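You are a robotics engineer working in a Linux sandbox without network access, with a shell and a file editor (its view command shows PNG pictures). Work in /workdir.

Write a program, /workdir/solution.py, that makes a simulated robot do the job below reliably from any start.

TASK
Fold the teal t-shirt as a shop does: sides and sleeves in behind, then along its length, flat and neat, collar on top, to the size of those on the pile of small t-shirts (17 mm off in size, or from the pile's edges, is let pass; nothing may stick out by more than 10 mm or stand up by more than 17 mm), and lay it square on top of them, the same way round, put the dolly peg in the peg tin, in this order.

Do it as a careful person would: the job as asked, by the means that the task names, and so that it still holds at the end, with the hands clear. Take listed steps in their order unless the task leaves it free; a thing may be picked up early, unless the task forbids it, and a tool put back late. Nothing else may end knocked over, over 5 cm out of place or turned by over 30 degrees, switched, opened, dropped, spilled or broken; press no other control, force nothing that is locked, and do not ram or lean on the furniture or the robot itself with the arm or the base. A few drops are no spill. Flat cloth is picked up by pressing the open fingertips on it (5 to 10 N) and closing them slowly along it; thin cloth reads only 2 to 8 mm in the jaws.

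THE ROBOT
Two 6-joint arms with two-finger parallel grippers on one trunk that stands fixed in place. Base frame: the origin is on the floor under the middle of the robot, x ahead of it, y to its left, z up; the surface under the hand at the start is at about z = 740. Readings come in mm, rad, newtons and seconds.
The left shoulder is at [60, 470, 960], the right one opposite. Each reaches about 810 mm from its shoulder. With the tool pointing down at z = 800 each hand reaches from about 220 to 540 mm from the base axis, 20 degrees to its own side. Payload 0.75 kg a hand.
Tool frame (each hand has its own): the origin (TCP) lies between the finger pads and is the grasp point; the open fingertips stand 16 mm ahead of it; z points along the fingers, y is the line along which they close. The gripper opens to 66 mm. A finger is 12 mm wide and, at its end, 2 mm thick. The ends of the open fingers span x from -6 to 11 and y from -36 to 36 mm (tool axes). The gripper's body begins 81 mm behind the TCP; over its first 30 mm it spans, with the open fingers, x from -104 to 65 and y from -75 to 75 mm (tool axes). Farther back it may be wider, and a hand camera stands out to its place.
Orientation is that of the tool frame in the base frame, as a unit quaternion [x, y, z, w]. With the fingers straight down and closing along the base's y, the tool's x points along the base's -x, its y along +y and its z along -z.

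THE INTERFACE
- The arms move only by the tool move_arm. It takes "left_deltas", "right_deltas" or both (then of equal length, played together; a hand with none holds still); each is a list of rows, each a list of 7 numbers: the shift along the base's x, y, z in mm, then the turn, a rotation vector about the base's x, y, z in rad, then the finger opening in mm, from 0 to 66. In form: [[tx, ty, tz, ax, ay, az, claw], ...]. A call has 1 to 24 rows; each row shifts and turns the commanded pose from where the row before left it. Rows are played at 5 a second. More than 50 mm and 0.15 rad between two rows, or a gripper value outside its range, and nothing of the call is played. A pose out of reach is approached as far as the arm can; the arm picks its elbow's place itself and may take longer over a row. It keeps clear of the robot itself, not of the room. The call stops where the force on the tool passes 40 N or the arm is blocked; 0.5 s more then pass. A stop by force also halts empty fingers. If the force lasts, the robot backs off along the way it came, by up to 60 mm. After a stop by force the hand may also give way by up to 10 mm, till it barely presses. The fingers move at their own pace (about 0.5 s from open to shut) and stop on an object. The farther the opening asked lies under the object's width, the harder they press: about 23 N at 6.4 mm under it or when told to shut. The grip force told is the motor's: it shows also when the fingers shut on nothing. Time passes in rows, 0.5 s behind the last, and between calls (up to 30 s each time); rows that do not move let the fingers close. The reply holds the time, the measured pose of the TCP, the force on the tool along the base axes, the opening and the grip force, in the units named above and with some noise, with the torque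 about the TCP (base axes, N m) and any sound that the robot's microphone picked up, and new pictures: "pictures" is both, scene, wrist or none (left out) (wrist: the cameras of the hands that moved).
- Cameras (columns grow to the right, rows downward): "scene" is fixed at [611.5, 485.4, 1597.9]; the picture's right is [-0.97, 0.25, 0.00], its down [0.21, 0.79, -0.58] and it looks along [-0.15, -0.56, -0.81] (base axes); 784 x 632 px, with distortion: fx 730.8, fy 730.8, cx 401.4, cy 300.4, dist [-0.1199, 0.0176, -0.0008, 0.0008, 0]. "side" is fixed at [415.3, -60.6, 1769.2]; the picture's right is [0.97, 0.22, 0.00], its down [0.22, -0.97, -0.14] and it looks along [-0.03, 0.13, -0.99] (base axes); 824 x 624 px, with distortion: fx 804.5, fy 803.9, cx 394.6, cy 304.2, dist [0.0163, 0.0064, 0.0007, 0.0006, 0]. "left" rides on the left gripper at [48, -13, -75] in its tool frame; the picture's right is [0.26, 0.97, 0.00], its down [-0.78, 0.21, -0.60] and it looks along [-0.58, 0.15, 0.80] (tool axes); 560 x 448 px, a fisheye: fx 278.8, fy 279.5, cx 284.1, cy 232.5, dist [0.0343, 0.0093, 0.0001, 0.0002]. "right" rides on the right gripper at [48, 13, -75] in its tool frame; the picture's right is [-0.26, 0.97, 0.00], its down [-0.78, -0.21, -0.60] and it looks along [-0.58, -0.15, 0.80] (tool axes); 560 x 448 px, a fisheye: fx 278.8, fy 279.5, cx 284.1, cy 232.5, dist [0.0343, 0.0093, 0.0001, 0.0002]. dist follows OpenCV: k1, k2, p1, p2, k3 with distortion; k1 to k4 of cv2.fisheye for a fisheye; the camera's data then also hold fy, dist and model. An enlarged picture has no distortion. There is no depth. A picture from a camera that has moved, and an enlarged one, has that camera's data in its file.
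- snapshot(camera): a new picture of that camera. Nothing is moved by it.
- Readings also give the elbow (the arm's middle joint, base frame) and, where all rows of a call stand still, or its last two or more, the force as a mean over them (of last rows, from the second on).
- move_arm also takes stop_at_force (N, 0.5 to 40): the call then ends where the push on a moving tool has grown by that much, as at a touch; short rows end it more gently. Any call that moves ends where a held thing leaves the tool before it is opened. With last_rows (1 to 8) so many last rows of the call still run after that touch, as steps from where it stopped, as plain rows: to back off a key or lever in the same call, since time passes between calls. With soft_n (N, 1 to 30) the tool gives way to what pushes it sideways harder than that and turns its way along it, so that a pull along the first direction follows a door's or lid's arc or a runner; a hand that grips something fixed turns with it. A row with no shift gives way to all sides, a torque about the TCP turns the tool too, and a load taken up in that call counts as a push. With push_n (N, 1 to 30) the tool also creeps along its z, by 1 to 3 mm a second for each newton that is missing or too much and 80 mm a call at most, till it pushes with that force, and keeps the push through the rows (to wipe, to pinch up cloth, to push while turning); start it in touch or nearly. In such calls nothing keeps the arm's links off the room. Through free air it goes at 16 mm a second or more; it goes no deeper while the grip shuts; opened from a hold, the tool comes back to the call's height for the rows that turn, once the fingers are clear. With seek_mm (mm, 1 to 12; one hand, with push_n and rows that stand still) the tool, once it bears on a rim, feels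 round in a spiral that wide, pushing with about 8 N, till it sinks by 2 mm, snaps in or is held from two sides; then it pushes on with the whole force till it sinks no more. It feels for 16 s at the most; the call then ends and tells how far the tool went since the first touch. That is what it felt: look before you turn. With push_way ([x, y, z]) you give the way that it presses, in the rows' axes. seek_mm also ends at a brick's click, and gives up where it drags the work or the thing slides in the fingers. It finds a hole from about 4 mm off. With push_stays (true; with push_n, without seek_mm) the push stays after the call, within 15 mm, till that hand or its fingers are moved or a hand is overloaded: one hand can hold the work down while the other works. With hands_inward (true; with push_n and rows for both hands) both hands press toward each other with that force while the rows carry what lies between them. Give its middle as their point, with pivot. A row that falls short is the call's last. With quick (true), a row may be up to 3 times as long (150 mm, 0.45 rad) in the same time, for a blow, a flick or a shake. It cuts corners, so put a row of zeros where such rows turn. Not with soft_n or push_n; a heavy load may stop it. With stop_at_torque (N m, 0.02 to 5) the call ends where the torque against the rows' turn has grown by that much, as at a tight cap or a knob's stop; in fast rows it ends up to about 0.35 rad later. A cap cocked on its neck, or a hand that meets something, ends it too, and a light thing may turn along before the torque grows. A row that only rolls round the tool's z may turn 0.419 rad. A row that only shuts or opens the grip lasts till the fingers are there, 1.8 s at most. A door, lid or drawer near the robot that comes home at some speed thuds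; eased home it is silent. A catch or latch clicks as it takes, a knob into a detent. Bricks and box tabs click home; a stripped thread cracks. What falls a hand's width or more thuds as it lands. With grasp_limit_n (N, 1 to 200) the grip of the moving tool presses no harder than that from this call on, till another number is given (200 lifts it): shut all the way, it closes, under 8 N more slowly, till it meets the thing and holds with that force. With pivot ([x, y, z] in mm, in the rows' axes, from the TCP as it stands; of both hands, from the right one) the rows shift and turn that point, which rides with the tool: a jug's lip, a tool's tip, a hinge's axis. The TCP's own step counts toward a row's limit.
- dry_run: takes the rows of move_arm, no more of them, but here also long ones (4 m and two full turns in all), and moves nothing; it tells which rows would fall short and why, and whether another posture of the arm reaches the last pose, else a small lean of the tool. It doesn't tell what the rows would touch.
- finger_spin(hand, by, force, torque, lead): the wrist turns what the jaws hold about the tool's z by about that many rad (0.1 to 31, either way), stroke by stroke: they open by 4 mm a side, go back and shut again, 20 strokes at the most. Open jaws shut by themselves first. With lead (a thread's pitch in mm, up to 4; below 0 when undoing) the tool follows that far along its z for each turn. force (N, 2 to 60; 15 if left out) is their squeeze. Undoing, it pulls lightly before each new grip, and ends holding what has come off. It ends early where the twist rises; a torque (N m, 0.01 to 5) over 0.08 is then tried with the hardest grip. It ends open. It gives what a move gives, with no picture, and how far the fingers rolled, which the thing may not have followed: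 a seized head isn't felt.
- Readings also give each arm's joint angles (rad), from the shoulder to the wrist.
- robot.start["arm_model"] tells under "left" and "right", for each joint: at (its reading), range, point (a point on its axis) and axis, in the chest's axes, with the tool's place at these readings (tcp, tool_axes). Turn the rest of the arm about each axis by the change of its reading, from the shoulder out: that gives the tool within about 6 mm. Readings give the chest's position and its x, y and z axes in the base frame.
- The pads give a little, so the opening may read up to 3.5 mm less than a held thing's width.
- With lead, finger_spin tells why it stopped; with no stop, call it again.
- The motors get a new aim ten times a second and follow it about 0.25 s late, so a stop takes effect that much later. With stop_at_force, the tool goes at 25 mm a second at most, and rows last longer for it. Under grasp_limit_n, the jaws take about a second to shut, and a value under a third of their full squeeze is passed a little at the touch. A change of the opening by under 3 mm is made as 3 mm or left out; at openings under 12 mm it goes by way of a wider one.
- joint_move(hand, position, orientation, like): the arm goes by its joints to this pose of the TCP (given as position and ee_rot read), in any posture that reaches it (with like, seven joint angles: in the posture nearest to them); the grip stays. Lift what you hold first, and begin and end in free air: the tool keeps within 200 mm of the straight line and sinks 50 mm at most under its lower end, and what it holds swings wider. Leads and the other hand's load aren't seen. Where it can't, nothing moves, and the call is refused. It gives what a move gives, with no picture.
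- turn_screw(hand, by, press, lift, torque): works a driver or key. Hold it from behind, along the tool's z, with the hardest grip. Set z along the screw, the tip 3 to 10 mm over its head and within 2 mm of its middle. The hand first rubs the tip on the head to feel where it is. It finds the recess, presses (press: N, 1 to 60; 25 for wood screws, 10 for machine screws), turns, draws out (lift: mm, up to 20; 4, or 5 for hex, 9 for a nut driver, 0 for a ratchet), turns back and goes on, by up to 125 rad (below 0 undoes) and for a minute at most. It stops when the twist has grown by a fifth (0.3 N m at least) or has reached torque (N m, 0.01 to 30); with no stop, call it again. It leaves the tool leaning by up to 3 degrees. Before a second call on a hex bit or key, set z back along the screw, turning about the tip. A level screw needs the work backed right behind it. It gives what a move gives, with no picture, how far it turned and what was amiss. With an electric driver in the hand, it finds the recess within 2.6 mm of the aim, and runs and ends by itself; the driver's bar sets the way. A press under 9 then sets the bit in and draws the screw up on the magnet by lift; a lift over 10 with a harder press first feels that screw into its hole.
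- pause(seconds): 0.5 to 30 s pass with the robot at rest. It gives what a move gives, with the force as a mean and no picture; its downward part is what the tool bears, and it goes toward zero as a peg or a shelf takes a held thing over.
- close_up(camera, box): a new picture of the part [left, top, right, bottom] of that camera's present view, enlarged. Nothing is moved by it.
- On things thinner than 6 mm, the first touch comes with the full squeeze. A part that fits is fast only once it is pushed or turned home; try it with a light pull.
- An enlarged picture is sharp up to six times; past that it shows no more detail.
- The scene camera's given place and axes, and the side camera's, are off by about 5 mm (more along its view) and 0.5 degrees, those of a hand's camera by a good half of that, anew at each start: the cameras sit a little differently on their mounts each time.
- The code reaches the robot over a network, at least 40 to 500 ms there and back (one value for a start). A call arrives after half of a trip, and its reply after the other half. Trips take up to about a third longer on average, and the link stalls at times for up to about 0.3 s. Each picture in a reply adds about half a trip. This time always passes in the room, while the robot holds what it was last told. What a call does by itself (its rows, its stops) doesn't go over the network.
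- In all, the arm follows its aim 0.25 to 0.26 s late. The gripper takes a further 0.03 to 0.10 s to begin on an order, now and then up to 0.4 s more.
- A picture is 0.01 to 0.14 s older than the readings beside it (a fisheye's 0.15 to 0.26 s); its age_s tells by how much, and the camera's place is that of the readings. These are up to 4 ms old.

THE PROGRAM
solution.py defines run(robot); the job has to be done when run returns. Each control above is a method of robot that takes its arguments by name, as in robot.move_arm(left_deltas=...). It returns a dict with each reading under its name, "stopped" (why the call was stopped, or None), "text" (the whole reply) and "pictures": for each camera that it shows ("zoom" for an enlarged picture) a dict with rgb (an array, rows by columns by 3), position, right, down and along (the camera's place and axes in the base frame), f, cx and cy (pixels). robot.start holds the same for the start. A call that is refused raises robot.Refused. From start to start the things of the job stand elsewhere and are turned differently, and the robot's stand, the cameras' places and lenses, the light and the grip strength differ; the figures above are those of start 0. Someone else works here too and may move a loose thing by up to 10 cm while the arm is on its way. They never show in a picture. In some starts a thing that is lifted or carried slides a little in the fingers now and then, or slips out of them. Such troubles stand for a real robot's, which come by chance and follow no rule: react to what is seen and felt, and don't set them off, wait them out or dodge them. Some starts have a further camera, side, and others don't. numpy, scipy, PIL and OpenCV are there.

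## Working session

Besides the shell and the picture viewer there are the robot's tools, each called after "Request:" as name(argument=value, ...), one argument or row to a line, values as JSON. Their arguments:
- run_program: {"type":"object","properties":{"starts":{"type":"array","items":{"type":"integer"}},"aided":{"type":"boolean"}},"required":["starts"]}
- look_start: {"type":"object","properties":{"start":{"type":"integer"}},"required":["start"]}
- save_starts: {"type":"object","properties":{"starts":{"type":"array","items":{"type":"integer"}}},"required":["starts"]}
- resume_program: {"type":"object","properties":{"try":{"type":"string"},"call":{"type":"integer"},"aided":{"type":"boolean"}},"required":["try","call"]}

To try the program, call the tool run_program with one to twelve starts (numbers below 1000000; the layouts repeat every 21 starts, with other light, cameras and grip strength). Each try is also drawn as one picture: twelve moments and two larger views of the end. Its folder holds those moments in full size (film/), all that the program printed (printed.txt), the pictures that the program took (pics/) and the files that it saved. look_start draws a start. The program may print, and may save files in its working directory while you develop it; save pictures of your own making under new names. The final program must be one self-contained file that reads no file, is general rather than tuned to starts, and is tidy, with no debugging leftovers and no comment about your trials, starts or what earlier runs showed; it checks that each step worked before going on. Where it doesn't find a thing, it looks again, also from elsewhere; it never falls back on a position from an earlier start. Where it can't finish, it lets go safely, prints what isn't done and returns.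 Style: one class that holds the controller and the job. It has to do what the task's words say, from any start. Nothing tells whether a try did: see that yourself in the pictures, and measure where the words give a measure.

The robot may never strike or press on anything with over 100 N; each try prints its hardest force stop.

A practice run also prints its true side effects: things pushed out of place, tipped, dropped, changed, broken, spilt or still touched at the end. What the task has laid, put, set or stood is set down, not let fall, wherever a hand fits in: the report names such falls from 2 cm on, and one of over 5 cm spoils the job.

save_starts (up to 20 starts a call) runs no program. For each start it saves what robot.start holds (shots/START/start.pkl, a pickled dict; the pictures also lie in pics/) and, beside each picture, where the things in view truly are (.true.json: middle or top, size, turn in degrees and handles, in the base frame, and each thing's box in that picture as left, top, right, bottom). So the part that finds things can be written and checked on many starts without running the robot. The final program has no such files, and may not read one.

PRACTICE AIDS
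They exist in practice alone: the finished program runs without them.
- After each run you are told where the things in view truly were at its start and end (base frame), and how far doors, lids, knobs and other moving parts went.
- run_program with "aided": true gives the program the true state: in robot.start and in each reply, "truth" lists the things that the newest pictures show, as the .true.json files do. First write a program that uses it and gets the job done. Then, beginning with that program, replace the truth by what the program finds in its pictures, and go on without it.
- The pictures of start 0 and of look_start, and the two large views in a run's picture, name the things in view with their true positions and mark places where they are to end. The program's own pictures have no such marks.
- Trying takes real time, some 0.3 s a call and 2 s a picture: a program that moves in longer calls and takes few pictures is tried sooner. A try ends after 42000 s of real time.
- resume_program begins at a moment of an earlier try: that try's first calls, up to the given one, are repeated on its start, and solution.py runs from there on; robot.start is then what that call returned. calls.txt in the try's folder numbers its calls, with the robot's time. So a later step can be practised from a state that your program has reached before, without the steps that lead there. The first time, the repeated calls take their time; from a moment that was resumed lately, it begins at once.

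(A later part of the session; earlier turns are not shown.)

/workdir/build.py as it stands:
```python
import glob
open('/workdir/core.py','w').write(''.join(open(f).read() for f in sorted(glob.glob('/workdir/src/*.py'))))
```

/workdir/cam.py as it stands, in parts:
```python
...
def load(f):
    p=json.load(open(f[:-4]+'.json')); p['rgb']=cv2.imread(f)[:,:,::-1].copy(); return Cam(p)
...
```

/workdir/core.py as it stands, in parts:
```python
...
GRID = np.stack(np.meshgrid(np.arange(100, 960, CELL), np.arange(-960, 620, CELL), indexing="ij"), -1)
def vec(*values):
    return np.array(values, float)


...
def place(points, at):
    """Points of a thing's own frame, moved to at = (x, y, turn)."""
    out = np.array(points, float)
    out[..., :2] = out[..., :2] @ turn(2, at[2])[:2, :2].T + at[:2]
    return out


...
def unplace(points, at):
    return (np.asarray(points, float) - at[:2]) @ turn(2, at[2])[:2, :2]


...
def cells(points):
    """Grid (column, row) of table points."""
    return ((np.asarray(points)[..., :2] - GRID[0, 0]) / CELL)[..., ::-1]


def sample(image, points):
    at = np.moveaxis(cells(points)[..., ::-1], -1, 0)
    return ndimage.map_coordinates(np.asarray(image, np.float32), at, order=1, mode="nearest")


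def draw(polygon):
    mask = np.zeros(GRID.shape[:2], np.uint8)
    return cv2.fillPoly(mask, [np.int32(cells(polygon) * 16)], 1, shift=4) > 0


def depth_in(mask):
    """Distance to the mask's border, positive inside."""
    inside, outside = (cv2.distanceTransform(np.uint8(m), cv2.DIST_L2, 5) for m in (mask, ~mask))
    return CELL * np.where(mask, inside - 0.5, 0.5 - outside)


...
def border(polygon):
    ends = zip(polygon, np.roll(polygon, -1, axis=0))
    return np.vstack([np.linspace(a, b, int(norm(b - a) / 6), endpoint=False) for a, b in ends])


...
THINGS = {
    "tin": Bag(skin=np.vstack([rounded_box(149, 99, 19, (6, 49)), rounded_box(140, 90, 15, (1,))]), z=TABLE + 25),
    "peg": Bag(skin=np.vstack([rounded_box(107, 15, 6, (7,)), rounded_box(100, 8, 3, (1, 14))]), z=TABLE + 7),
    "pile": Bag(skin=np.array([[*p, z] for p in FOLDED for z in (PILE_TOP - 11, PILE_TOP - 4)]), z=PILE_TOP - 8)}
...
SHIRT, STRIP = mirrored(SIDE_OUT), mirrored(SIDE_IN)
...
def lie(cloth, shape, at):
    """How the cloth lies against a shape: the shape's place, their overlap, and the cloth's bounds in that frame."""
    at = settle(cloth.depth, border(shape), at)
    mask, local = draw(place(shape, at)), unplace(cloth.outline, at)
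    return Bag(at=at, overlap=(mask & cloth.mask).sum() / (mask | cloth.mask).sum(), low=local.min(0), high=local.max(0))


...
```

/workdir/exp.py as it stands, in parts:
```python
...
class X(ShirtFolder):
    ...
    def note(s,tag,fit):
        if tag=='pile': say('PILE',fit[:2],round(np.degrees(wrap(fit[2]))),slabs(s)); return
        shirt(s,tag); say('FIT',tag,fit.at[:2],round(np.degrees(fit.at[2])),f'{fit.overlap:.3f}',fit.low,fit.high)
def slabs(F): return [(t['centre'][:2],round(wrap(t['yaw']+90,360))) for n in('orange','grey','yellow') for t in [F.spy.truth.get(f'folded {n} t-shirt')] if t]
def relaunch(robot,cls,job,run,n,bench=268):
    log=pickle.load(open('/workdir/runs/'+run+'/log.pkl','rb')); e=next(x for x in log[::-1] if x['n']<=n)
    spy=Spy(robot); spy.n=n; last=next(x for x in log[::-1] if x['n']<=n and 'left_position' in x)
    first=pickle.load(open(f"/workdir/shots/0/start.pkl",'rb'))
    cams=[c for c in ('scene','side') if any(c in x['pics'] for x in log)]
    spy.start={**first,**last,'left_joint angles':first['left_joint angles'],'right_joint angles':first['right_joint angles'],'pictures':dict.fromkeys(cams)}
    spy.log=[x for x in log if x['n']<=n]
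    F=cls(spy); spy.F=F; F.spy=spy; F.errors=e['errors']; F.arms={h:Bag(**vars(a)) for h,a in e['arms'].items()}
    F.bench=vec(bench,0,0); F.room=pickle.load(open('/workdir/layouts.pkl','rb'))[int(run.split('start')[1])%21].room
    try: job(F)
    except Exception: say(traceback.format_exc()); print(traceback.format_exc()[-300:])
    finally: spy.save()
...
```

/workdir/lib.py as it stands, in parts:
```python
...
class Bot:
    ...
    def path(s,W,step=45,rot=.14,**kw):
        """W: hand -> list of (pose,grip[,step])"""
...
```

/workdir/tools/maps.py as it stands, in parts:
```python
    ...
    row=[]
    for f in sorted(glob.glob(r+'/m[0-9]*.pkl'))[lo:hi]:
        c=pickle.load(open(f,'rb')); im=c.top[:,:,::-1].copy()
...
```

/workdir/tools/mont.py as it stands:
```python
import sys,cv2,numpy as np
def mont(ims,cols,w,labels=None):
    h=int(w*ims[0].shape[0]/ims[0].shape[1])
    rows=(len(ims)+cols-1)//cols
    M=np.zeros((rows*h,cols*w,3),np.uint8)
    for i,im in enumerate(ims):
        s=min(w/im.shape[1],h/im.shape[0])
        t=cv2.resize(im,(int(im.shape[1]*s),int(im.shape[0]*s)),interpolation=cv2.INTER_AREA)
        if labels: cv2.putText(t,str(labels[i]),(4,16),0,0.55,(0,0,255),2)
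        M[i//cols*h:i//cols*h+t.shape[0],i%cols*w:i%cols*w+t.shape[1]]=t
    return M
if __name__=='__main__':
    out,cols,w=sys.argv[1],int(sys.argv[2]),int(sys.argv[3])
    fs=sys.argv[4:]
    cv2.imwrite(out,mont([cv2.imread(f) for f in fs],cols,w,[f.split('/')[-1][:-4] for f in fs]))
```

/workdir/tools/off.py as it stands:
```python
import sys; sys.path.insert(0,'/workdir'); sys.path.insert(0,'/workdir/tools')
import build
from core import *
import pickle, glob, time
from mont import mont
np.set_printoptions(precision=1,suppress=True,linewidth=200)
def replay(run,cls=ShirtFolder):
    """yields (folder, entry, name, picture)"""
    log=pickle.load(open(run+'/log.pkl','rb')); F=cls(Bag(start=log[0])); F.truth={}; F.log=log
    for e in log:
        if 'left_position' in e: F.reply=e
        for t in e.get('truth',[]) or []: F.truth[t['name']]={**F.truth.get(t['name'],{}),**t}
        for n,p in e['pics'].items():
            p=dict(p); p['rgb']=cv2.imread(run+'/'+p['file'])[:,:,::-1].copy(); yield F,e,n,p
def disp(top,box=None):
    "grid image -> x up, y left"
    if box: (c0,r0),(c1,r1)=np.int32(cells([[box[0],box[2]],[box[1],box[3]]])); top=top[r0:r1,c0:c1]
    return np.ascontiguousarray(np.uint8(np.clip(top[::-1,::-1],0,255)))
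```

View /workdir/a.png

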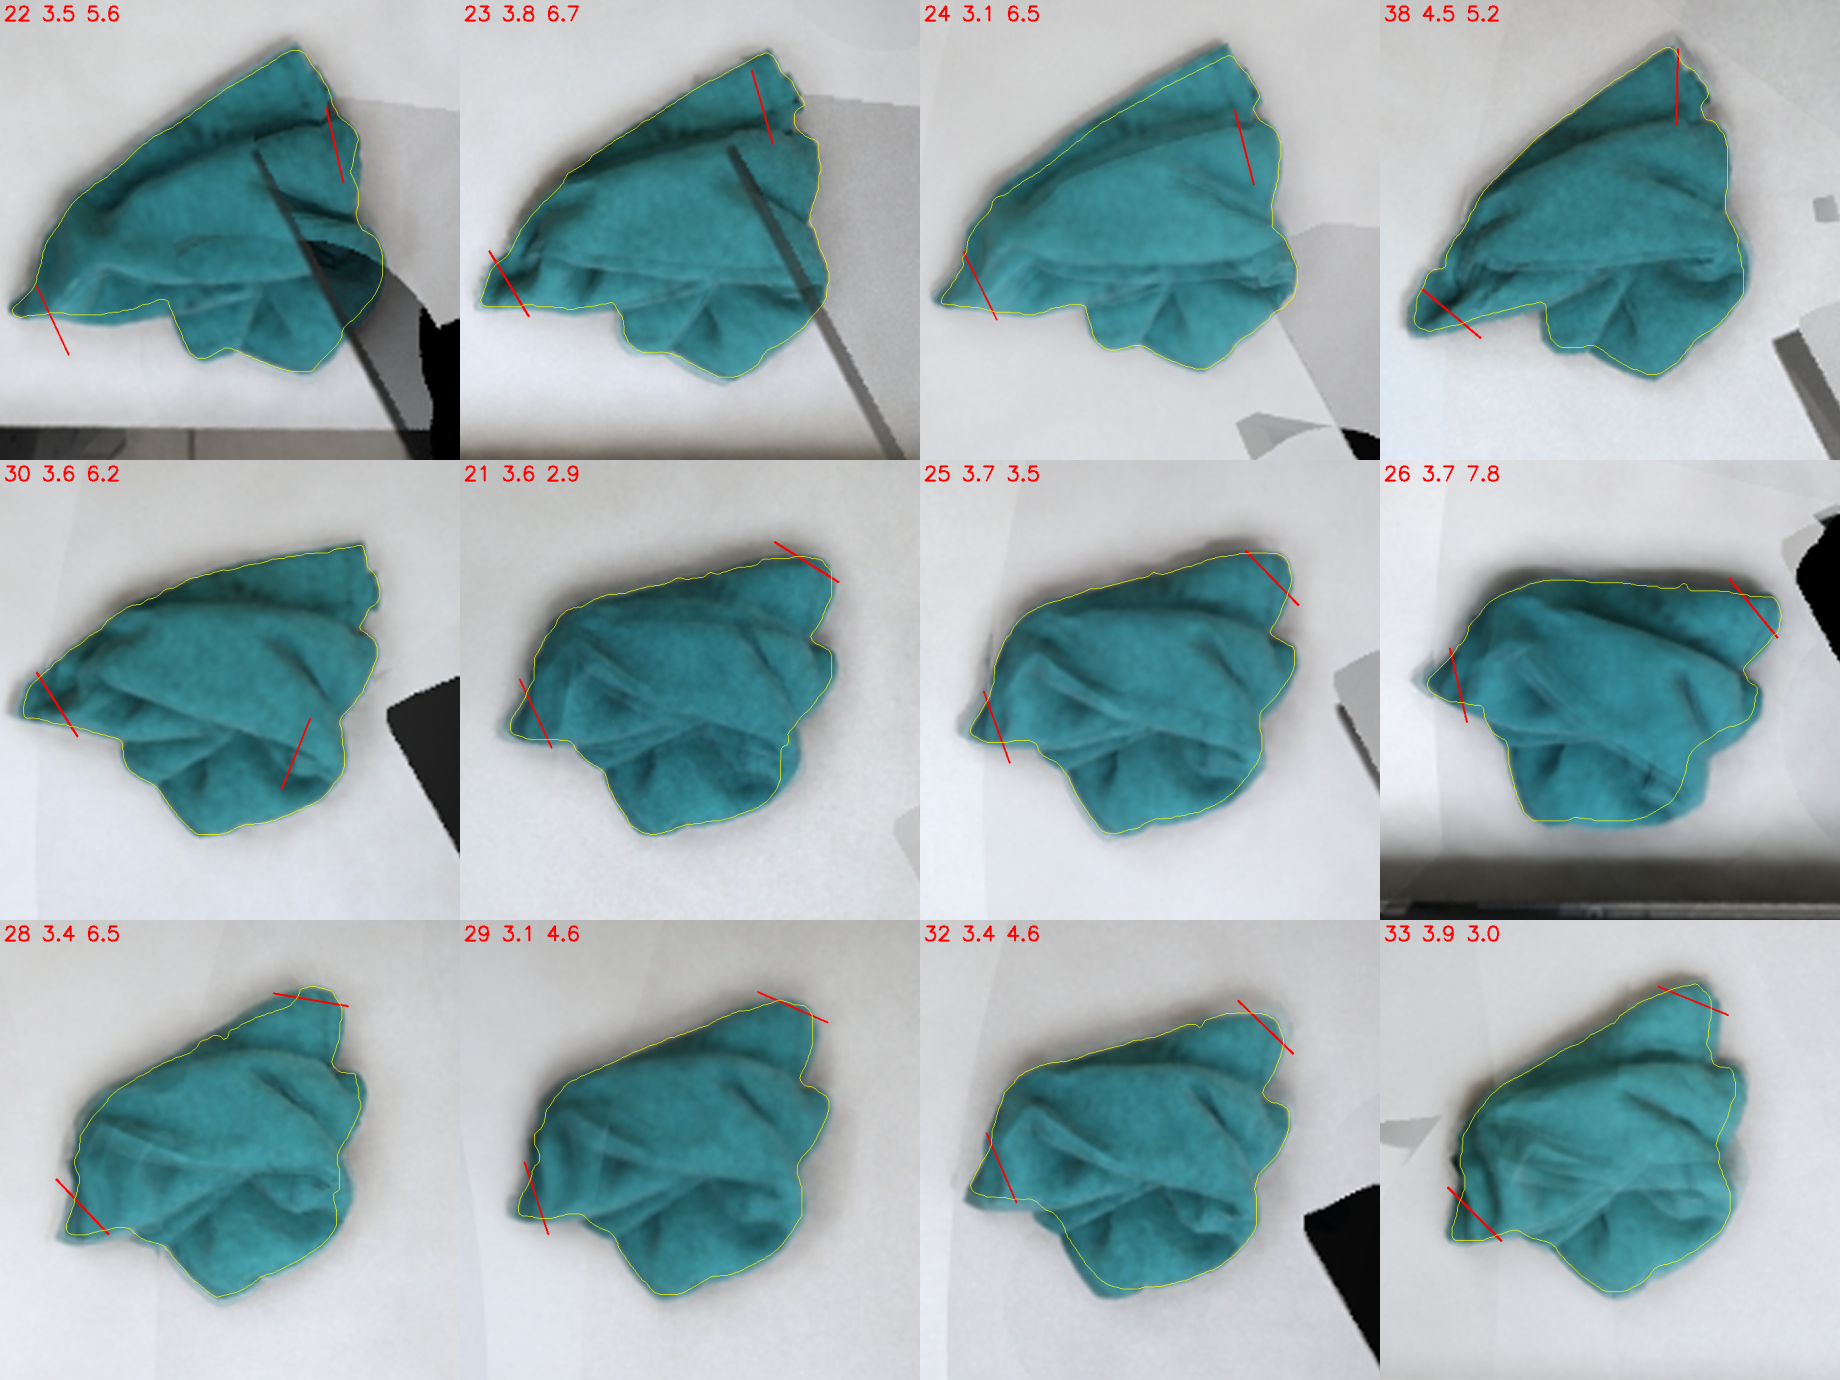

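```bash
cd /workdir && grep -B1 -h '!!' runs/015_*/out.txt runs/02[0-7]_*/out.txt | cut -c1-260 | head -70
```

```text
#209 push/push t=445.8 real=9 r:[ 359. -262.  754.] t0.3 e=[ -1. -22.  12.] Fz=-1 g=56.0
    !! ['stopped in row 14 (right hand): the force on the tool passed its limit at 40 N (the readings are from after the stop); the commanded pose is now the measured one']
--
#289 push/push t=616.5 real=8 r:[ 555. -534.  793.] t0.3 e=[121. -23.  51.] Fz=8 g=55.4
    !! ['stopped in row 6 (right hand): the force on the tool passed its limit at 48 N (the readings are from after the stop); the commanded pose is now the measured one']
--
#59 lay/pinch t=108.1 real=17 l:[509.  -0. 742.] t0.5 e=[2. 0. 7.] Fz=3 g=55.7
    !! ['stopped in row 1 (right hand): the held thing left the tool; the commanded pose is now the measured one']
--
#106 lay/lead t=213.9 real=35 l:[641.  53. 810.] t1.0 e=[-3.  8. 18.] Fz=3 g=2.8 r:[196.  56. 820.] t0.8 e=[ 3. 11. 32.] Fz=0 g=2.2
    !! ["right hand out of reach, approached as far as the arm can: row 12 (row 12: the arm would meet the robot's body; short by 18.0 mm and 0.14 rad)"]
#107 lay/lead t=215.0 real=9 l:[638.  52. 800.] t1.0 e=[-6.  7.  8.] Fz=-4 g=2.8 r:[196.  56. 820.] t0.8 e=[ 4. 11. 33.] Fz=-0 g=2.2
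    !! ["right hand out of reach, approached as far as the arm can: row 1 (row 1: the arm would meet the robot's body; short by 17.0 mm and 0.087 rad)"]
#108 lay/lead t=216.1 real=14 l:[637.  50. 802.] t1.0 e=[-7.  5. 10.] Fz=-7 g=2.8 r:[196.  56. 820.] t0.8 e=[ 4. 11. 32.] Fz=0 g=2.2
    !! ["right hand out of reach, approached as far as the arm can: row 1 (row 1: the arm would meet the robot's body; short by 17.0 mm and 0.087 rad)"]
#109 put_down/lead t=217.2 real=17 l:[635.  50. 796.] t0.9 e=[-2. -0. 24.] Fz=-6 g=2.8 r:[196.  56. 820.] t0.9 e=[ 0.  0. 52.] Fz=0 g=2.2
    !! ["right hand out of reach, approached as far as the arm can: row 1 (row 1: the arm would meet the robot's body; short by 22.0 mm and 0.087 rad)"]
#110 put_down/lead t=218.3 real=12 l:[632.  50. 788.] t0.9 e=[-5. -0. 16.] Fz=-8 g=2.8 r:[196.  56. 820.] t0.9 e=[-0. -0. 52.] Fz=-1 g=2.2
    !! ["right hand out of reach, approached as far as the arm can: row 1 (row 1: the arm would meet the robot's body; short by 21.0 mm and 0.087 rad)"]
#111 put_down/lead t=219.3 real=12 l:[629.  50. 782.] t0.9 e=[-8. -0. 10.] Fz=-7 g=2.8 r:[196.  56. 820.] t0.9 e=[-0. -0. 52.] Fz=-0 g=2.2
    !! ["right hand out of reach, approached as far as the arm can: row 1 (row 1: the arm would meet the robot's body; short by 22.0 mm and 0.087 rad)"]
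--
#132 lay/pinch t=261.1 real=18 l:[635.  26. 749.] t0.8 e=[-0. -3. 15.] Fz=3 g=35.8
    !! ['left hand out of reach, approached as far as the arm can: row 1 (row 1: joint 2 at its end (1 is at the shoulder); short by 10.0 mm and 0.0 rad)']
--
#190 lay/lead t=382.0 real=13 l:[ 545.  101. 1088.] t1.0 e=[   9.  -37. -100.] Fz=-5 g=2.8 r:[ 439. -166. 1041.] t1.5 e=[ -97.  -28. -144.] Fz=4 g=3.1
    !! ['right hand out of reach, approached as far as the arm can: row 3 (row 3: joint 5 at its end (1 is at the shoulder); short by 5.0 mm and 0.14 rad)']
--
#190 fold_over/lead t=354.5 real=55 l:[636.  18. 780.] t0.8 e=[-6. -2.  8.] Fz=8 g=3.8 r:[641. -70. 776.] t0.9 e=[-2.  1. 10.] Fz=-7 g=3.8
    !! ["left hand out of reach, approached as far as the arm can: row 16 (row 16: the arm can't take that pose from this posture; short by 5.0 mm and 0.105 rad)"]
--
#272 job/clamp t=510.1 real=8 l:[479. 203. 776.] t1.0 e=[13. 32.  7.] Fz=1 g=57.4 r:[456.  54. 765.] t1.0 e=[  1. -18.   2.] Fz=-1 g=57.4
    !! ['stopped in row 6 (left hand): the force on the tool passed its limit at 42 N (the readings are from after the stop); the commanded pose is now the measured one']
```

```bash
cd /workdir && grep -h '!!' runs/01[1-4]_*/out.txt runs/00[6-9]_*/out.txt runs/010*/out.txt | sed 's/[0-9.-]\+/N/g' | cut -c1-150 | sort | uniq -c | sort -rn | head -20; grep "FIT\|==" runs/015_start22/out.txt | cut -c1-220 | head -24
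```

```text
     62     !! ['left hand out of reach, approached as far as the arm can: row N (row N: joint N at its end (N is at the shoulder); short by N mm and N rad)']
     33     !! ['right hand out of reach, approached as far as the arm can: row N (row N: joint N at its end (N is at the shoulder); short by N mm and N rad)'
     29     !! ["left hand out of reach, approached as far as the arm can: row N (row N: the arm would meet the robot's body; short by N mm and N rad)"]
     12     !! ["right hand out of reach, approached as far as the arm can: row N (row N: the arm would meet the robot's body; short by N mm and N rad)"]
     11     !! ['stopped in row N (left hand): the force on the tool passed its limit at N N (the readings are from after the stop); the commanded pose is now
     11     !! ['left hand out of reach, approached as far as the arm can: row N (row N: joint N at its end (N is at the shoulder); short by N mm and N rad)',
      6     !! ['stopped in row N (right hand): the force on the tool passed its limit at N N (the readings are from after the stop); the commanded pose is no
      4     !! ['left hand out of reach, approached as far as the arm can: row N (row N: joint N, N at its end (N is at the shoulder); short by N mm and N rad
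      3     !! ['stopped in row N (left hand): the held thing left the tool; the commanded pose is now the measured one']
      2     !! ['stopped in row N (right hand): the held thing left the tool; the commanded pose is now the measured one']
      1     !! ['left hand out of reach, approached as far as the arm can: row N (row N: the arm is stretched; short by N mm and N rad)']
      1     !! ['heard: thud']
      1     !! ["right hand out of reach, approached as far as the arm can: row N (row N: the arm would meet the robot's body; short by N mm and N rad)", "sto
      1     !! ["left hand out of reach, approached as far as the arm can: row N (row N: the arm can't take that pose from this posture; short by N mm and N r
==  spread n=51 area=33744 hid=0.02 duck=0 [[414.0, -366.0, 741.0], [379.0, -309.0, 741.0], [357.0, -274.0, 745.0], [464.0, -432.0, 741.0]] [394.0, -246.0, 741.0] 0.24 813.0
FIT spread [ 296.7 -178.5] -63 0.239 [  72.3 -105.3] [337.5  87.8]
==  spread n=87 area=74108 hid=0.00 duck=0 [[416.0, -147.0, 770.0], [552.0, -111.0, 744.0], [432.0, 203.0, 744.0], [447.0, -85.0, 756.0]] [308.0, 136.0, 758.0] 0.53 788.0
FIT spread [178.3  15.3] -6 0.464 [  75.4 -189.9] [387.7 207.9]
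==  spread n=108 area=119472 hid=0.00 duck=0 [[555.0, -237.0, 742.0], [274.0, -198.0, 751.0], [318.0, 28.0, 778.0], [676.0, -7.0, 746.0]] [476.0, 154.0, 742.0] 0.82 782.0
FIT spread [247.7 -73.4] 5 0.712 [   1.6 -192.8] [429.8 223.4]
==  spread n=129 area=133852 hid=0.00 duck=0 [[253.0, -124.0, 742.0], [266.0, 153.0, 754.0], [601.0, 229.0, 750.0], [571.0, -157.0, 741.0]] [673.0, -1.0, 748.0] 0.91 767.0
FIT spread [257.9  14.2] -2 0.927 [  -1.9 -198.8] [423.1 228.3]
==  spread n=142 area=138148 hid=0.00 duck=0 [[269.0, -143.0, 742.0], [292.0, 135.0, 753.0], [615.0, 218.0, 749.0], [580.0, -205.0, 741.0]] [687.0, -29.0, 742.0] 0.95 765.0
FIT spread [278.4  -1.7] -4 0.940 [  -1.5 -216.8] [419.6 243.8]
==  fold n=155 area=100408 hid=0.00 duck=0 [[262.0, -133.0, 742.0], [287.0, 9.0, 769.0], [580.0, -39.0, 780.0], [572.0, -197.0, 741.0]] [684.0, -13.0, 742.0] 0.68 780.0
FIT fold [265.   -8.7] -1 0.909 [  -0.5 -208.4] [427.7  89.2]
==  fold n=168 area=64856 hid=0.00 duck=0 [[262.0, -55.0, 750.0], [282.0, 8.0, 763.0], [589.0, -88.0, 758.0], [576.0, -35.0, 753.0]] [681.0, -26.0, 742.0] 0.45 781.0
FIT fold [260. -18.] -1 0.838 [ -2.6 -81.5] [427.2  79.9]
==  fold n=184 area=33392 hid=0.00 duck=0 [[677.0, -83.0, 770.0], [625.0, -34.0, 764.0], [586.0, -88.0, 752.0], [572.0, -35.0, 753.0]] [679.0, -27.0, 742.0] 0.25 787.0
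FIT fold [581.7 -27.3] -4 0.901 [-104.7  -87.1] [103.9  86.1]
==  fold n=198 area=35460 hid=0.00 duck=0 [[524.0, -6.0, 775.0], [486.0, 60.0, 762.0], [443.0, 6.0, 751.0], [433.0, 59.0, 753.0]] [541.0, 62.0, 742.0] 0.26 783.0
FIT fold [437.8  66.7] -6 0.929 [-110.   -94.6] [108.1  88.4]
==  fold n=249 area=35388 hid=0.00 duck=0 [[524.0, -6.0, 775.0], [486.0, 60.0, 762.0], [443.0, 6.0, 751.0], [433.0, 59.0, 753.0]] [541.0, 62.0, 742.0] 0.26 783.0
FIT fold [437.8  67. ] -6 0.929 [-109.8  -94.9] [107.1  88. ]
==  onpile n=266 area=31864 hid=0.00 duck=1178 [[249.0, -228.0, 831.0], [308.0, -202.0, 809.0], [330.0, -258.0, 820.0], [352.0, -216.0, 825.0]] [299.0, -186.0, 830.0] 0.23 863.0
FIT onpile [ 343.7 -208. ] 536 0.841 [-94.2 -90.4] [99.5 95.1]
```

```bash
cd /workdir && cat > tools/showlay.py <<'E'
import sys; sys.path.insert(0,'tools')
from off import *
L=pickle.load(open('layouts.pkl','rb')); ims=[]
for k,s in L.items():
    im=np.full((*GRID.shape[:2],3),90,np.uint8); im[s.room>0]=235; im[s.cloth.mask]=(140,140,0)
    for n,c in(('tin',(0,0,200)),('peg',(0,160,220)),('pile',(0,120,255))):
        im[draw(cv2.convexHull(np.float32(place(THINGS[n].skin,s.things[n])[:,:2]))[:,0])]=c
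    cv2.polylines(im,[np.int32(cells(place(SHIRT,vec(280,0,0))))],True,(255,0,0),2)
    im=disp(im); cv2.putText(im,str(k),(10,50),0,1.6,(0,0,255),3); ims.append(im)
cv2.imwrite('a.png',mont(ims,4,430))
E
rm -f a.png; python tools/showlay.py
```

```text
(no output)
```

View /workdir/a.png

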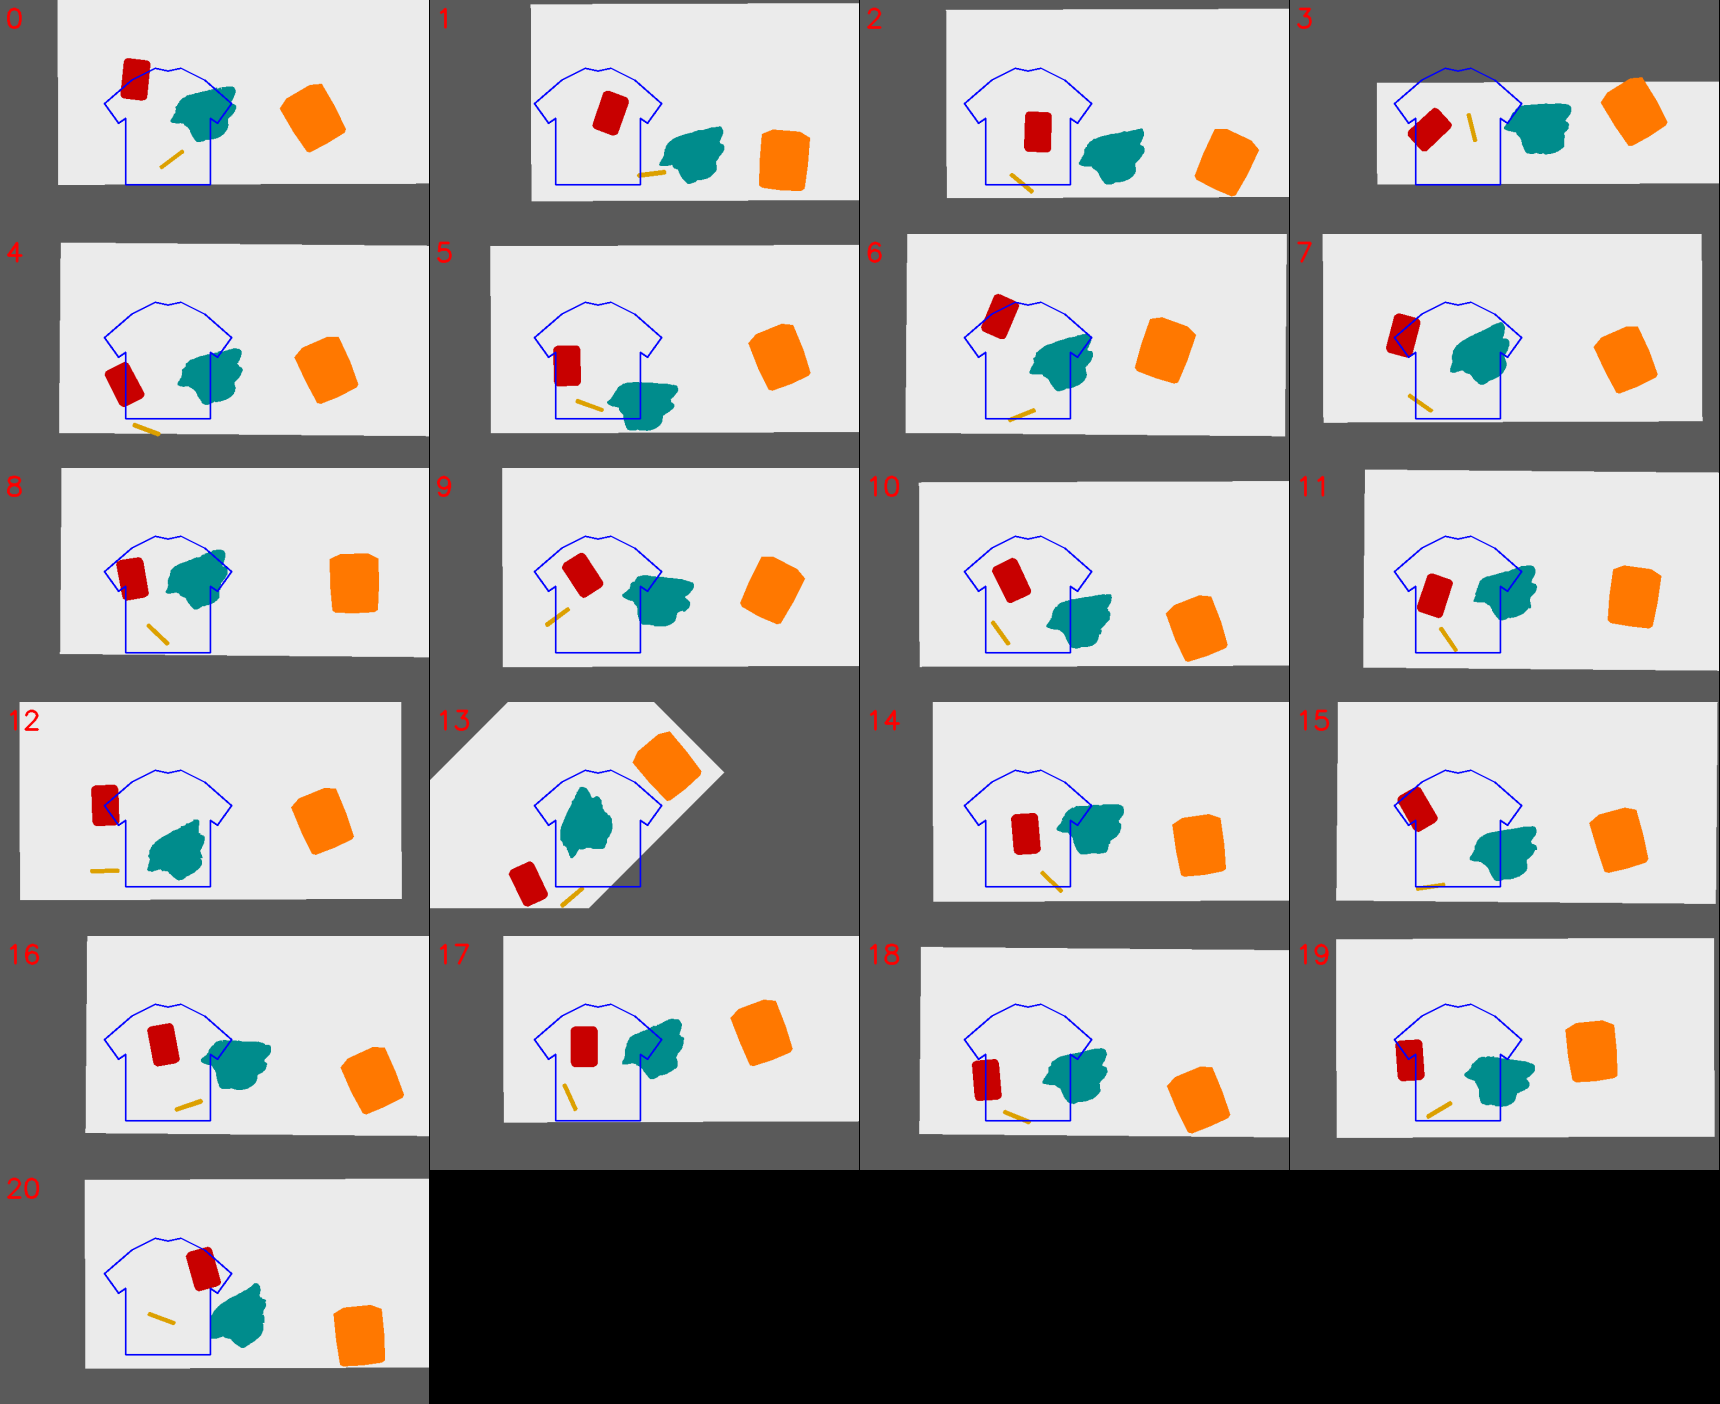

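```bash
cd /workdir && cat > tools/slv.py <<'E'
from off import *
ims=[]
for f in sorted(sum((glob.glob(a+'/m[0-9]*.pkl') for a in sys.argv[1:]),[])):
    c=pickle.load(open(f,'rb'))
    if c.area<112000 or len(c.duck)>30: continue
    c.depth=depth_in(c.mask); fit=lie(c,SHIRT,c.bench)
    if fit.overlap<.77: continue
    loc=unplace(GRID[c.mask],fit.at); o=unplace(c.outline,fit.at)
    d=sample(c.depth,place(border(SHIRT),fit.at)); b=border(SHIRT); m=-sample(depth_in(draw(place(SHIRT,fit.at))),c.outline)
    r=[]
    for s in(1,-1):
        r+=[int(((loc[:,1]*s>150)&(loc[:,0]>190)).sum()*4),int(-d[(b[:,1]*s>60)&(b[:,0]>200)].min()),int(m[(o[:,1]*s>60)&(o[:,0]>180)].max())]
    print(f[5:],f'{fit.overlap:.3f}',fit.at[:2].round(),round(np.degrees(fit.at[2])),fit.low.round(),fit.high.round(),r)
    k=2; im=cv2.resize(c.top[:,:,::-1],None,fx=k,fy=k); cv2.polylines(im,[np.int32(cells(place(SHIRT,fit.at))*k+k/2)],True,(0,0,255),1)
    (c0,r0),(c1,r1)=np.int32(cells([[210,-280],[770,280]]))*k
    im=np.ascontiguousarray(im[r0:r1,c0:c1][::-1,::-1]); cv2.putText(im,f[14:-4],(5,30),0,1,(0,0,255),2); ims.append(cv2.resize(im,(380,380),interpolation=cv2.INTER_AREA))
cv2.imwrite('a.png',mont(ims,5,380))
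E
rm -f a.png; python tools/slv.py runs/015_*
```

```text
015_start22/m129.pkl 0.927 [258.  14.] -2 [  -2. -199.] [423. 228.] [6200, 25, 17, 5040, 36, 11]
015_start22/m142.pkl 0.940 [278.  -2.] -4 [  -1. -217.] [420. 244.] [8156, 19, 17, 7676, 17, 17]
015_start23/m223.pkl 0.862 [243.  -3.] 5 [  13. -192.] [410. 232.] [6984, 17, 11, 5076, 41, 6]
015_start24/m143.pkl 0.843 [300.   2.] 7 [  -1. -211.] [411. 206.] [3300, 48, 4, 5132, 29, 8]
015_start24/m155.pkl 0.878 [302.  -8.] 10 [  -1. -228.] [415. 222.] [5376, 36, 4, 7124, 24, 14]
015_start25/m094.pkl 0.854 [248. -14.] 5 [   8. -215.] [415. 195.] [4020, 39, 1, 5500, 32, 1]
015_start25/m107.pkl 0.876 [254. -10.] 5 [  10. -227.] [408. 223.] [6436, 27, 8, 7812, 33, 7]
015_start26/m094.pkl 0.854 [232. -15.] 6 [   8. -212.] [416. 230.] [6924, 19, 12, 5552, 30, 5]
015_start26/m107.pkl 0.868 [236. -18.] 6 [   9. -229.] [413. 236.] [8696, 20, 18, 7904, 29, 12]
015_start28/m093.pkl 0.855 [229.  -4.] 9 [  22. -225.] [417. 230.] [6464, 15, 3, 6968, 23, 2]
015_start28/m106.pkl 0.842 [237.  -7.] 10 [  29. -227.] [411. 228.] [7636, 19, 11, 7648, 27, 6]
015_start29/m093.pkl 0.880 [246.  -1.] 4 [  14. -215.] [411. 223.] [6424, 16, 12, 5464, 24, 3]
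015_start29/m107.pkl 0.878 [250.  -2.] 4 [  19. -226.] [408. 230.] [8264, 18, 18, 7784, 27, 8]
015_start30/m251.pkl 0.771 [243.  12.] 7 [  -5. -185.] [441. 220.] [3256, 84, 50, 3796, 51, 8]
015_start32/m093.pkl 0.867 [248.  16.] -3 [   5. -197.] [410. 212.] [5112, 23, 5, 4960, 36, 1]
015_start32/m106.pkl 0.870 [267.   9.] -5 [  15. -221.] [400. 240.] [7904, 26, 14, 7764, 29, 10]
015_start33/m090.pkl 0.838 [234.  15.] 1 [  22. -227.] [411. 210.] [4104, 30, 3, 6316, 32, 5]
015_start33/m102.pkl 0.842 [240.  26.] 0 [  28. -233.] [408. 217.] [5368, 28, 7, 7764, 34, 14]
```

View /workdir/a.png

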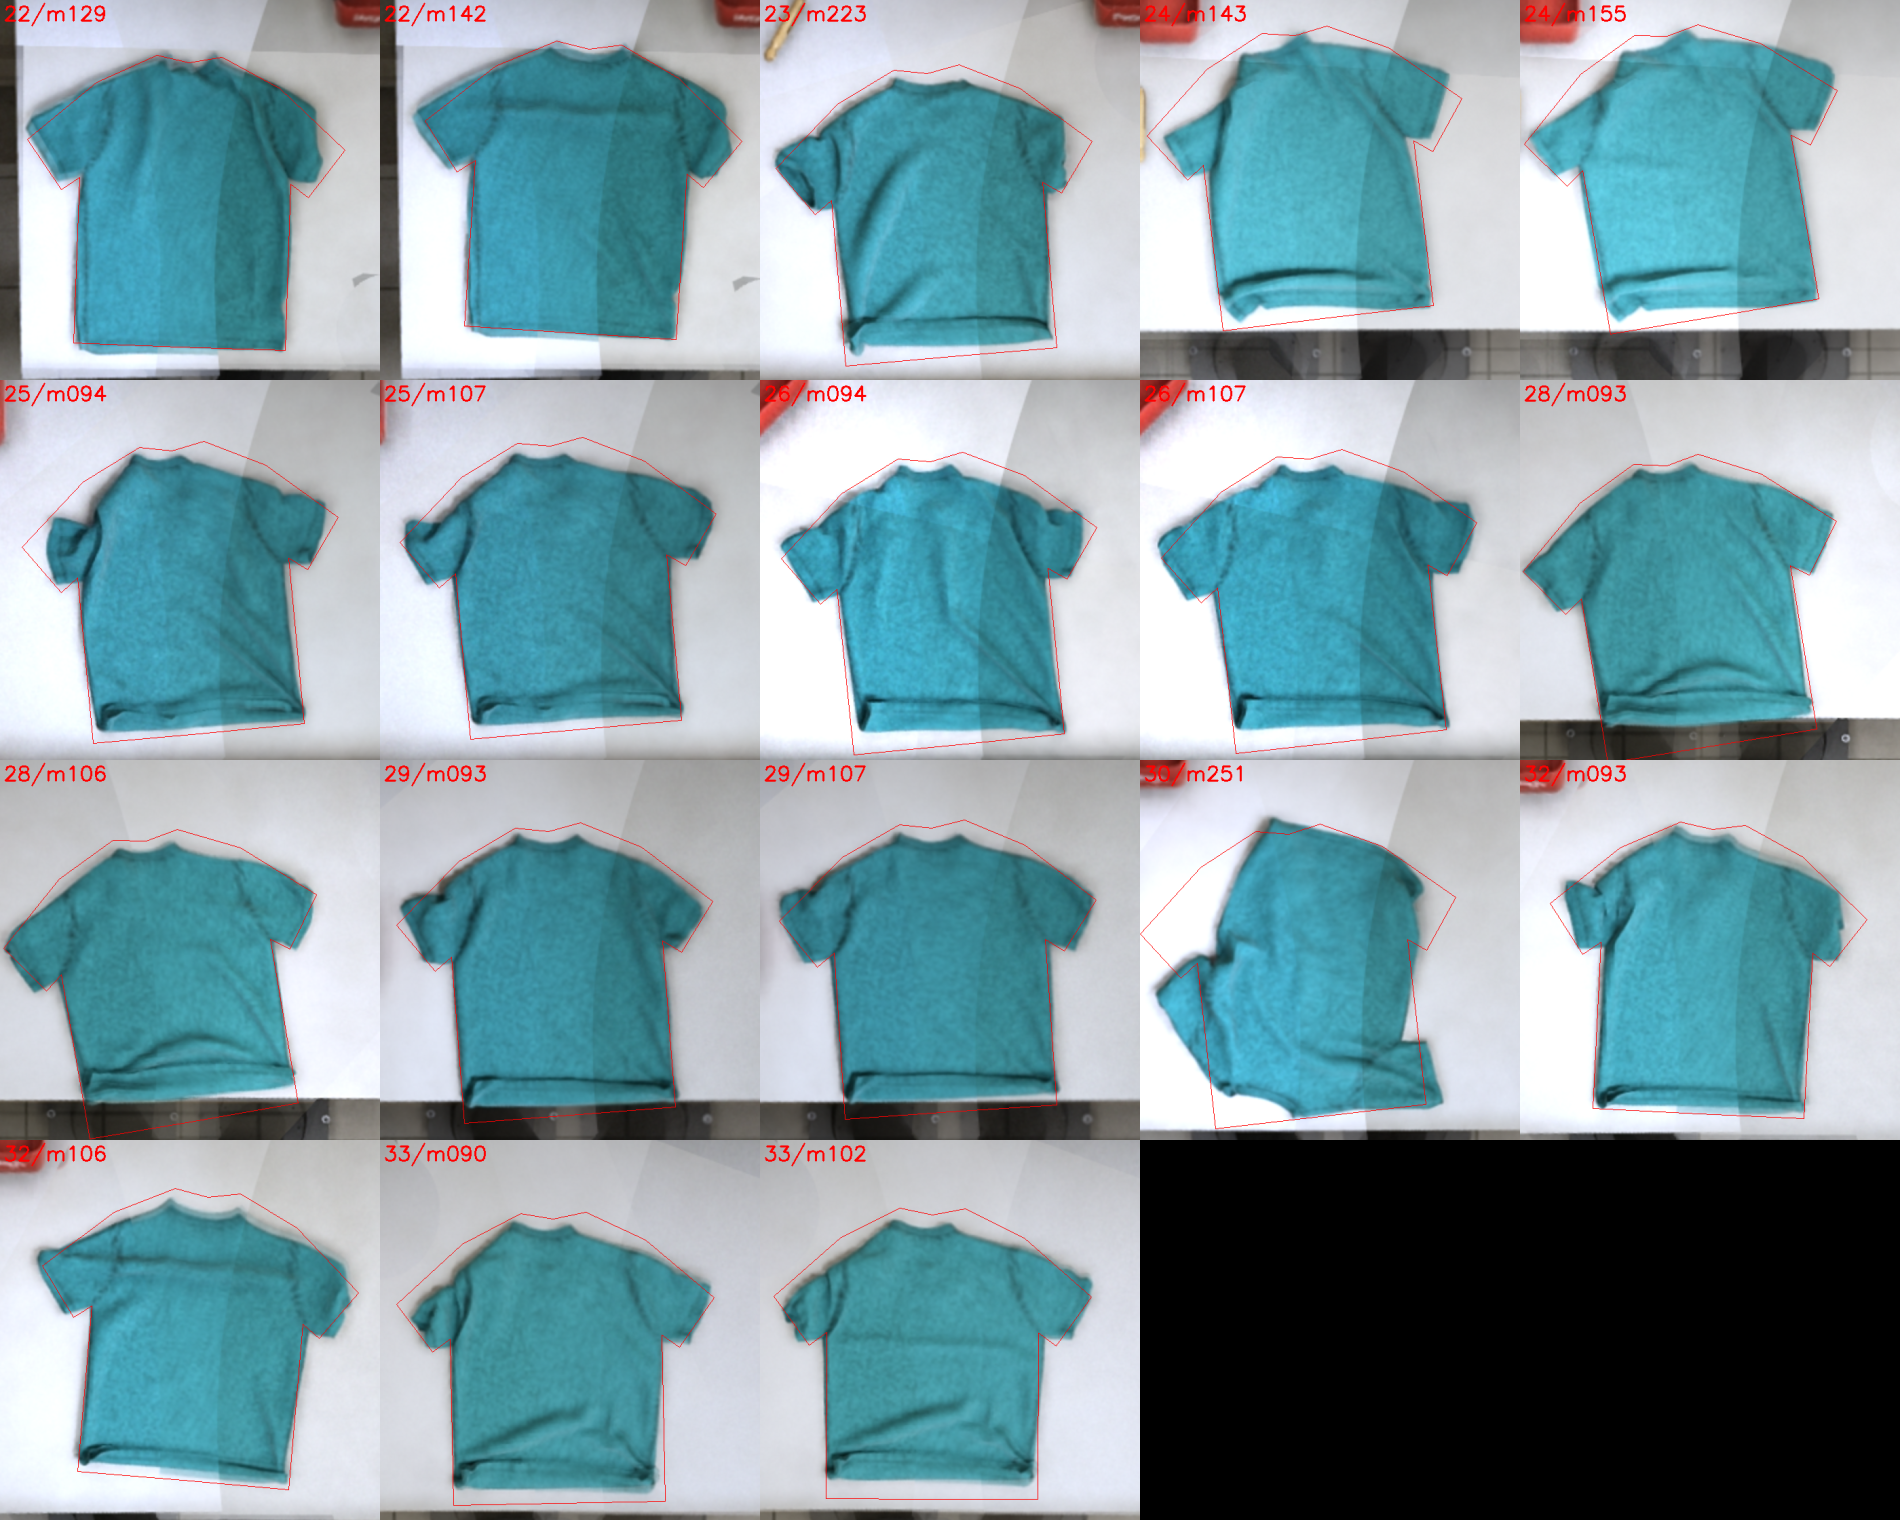

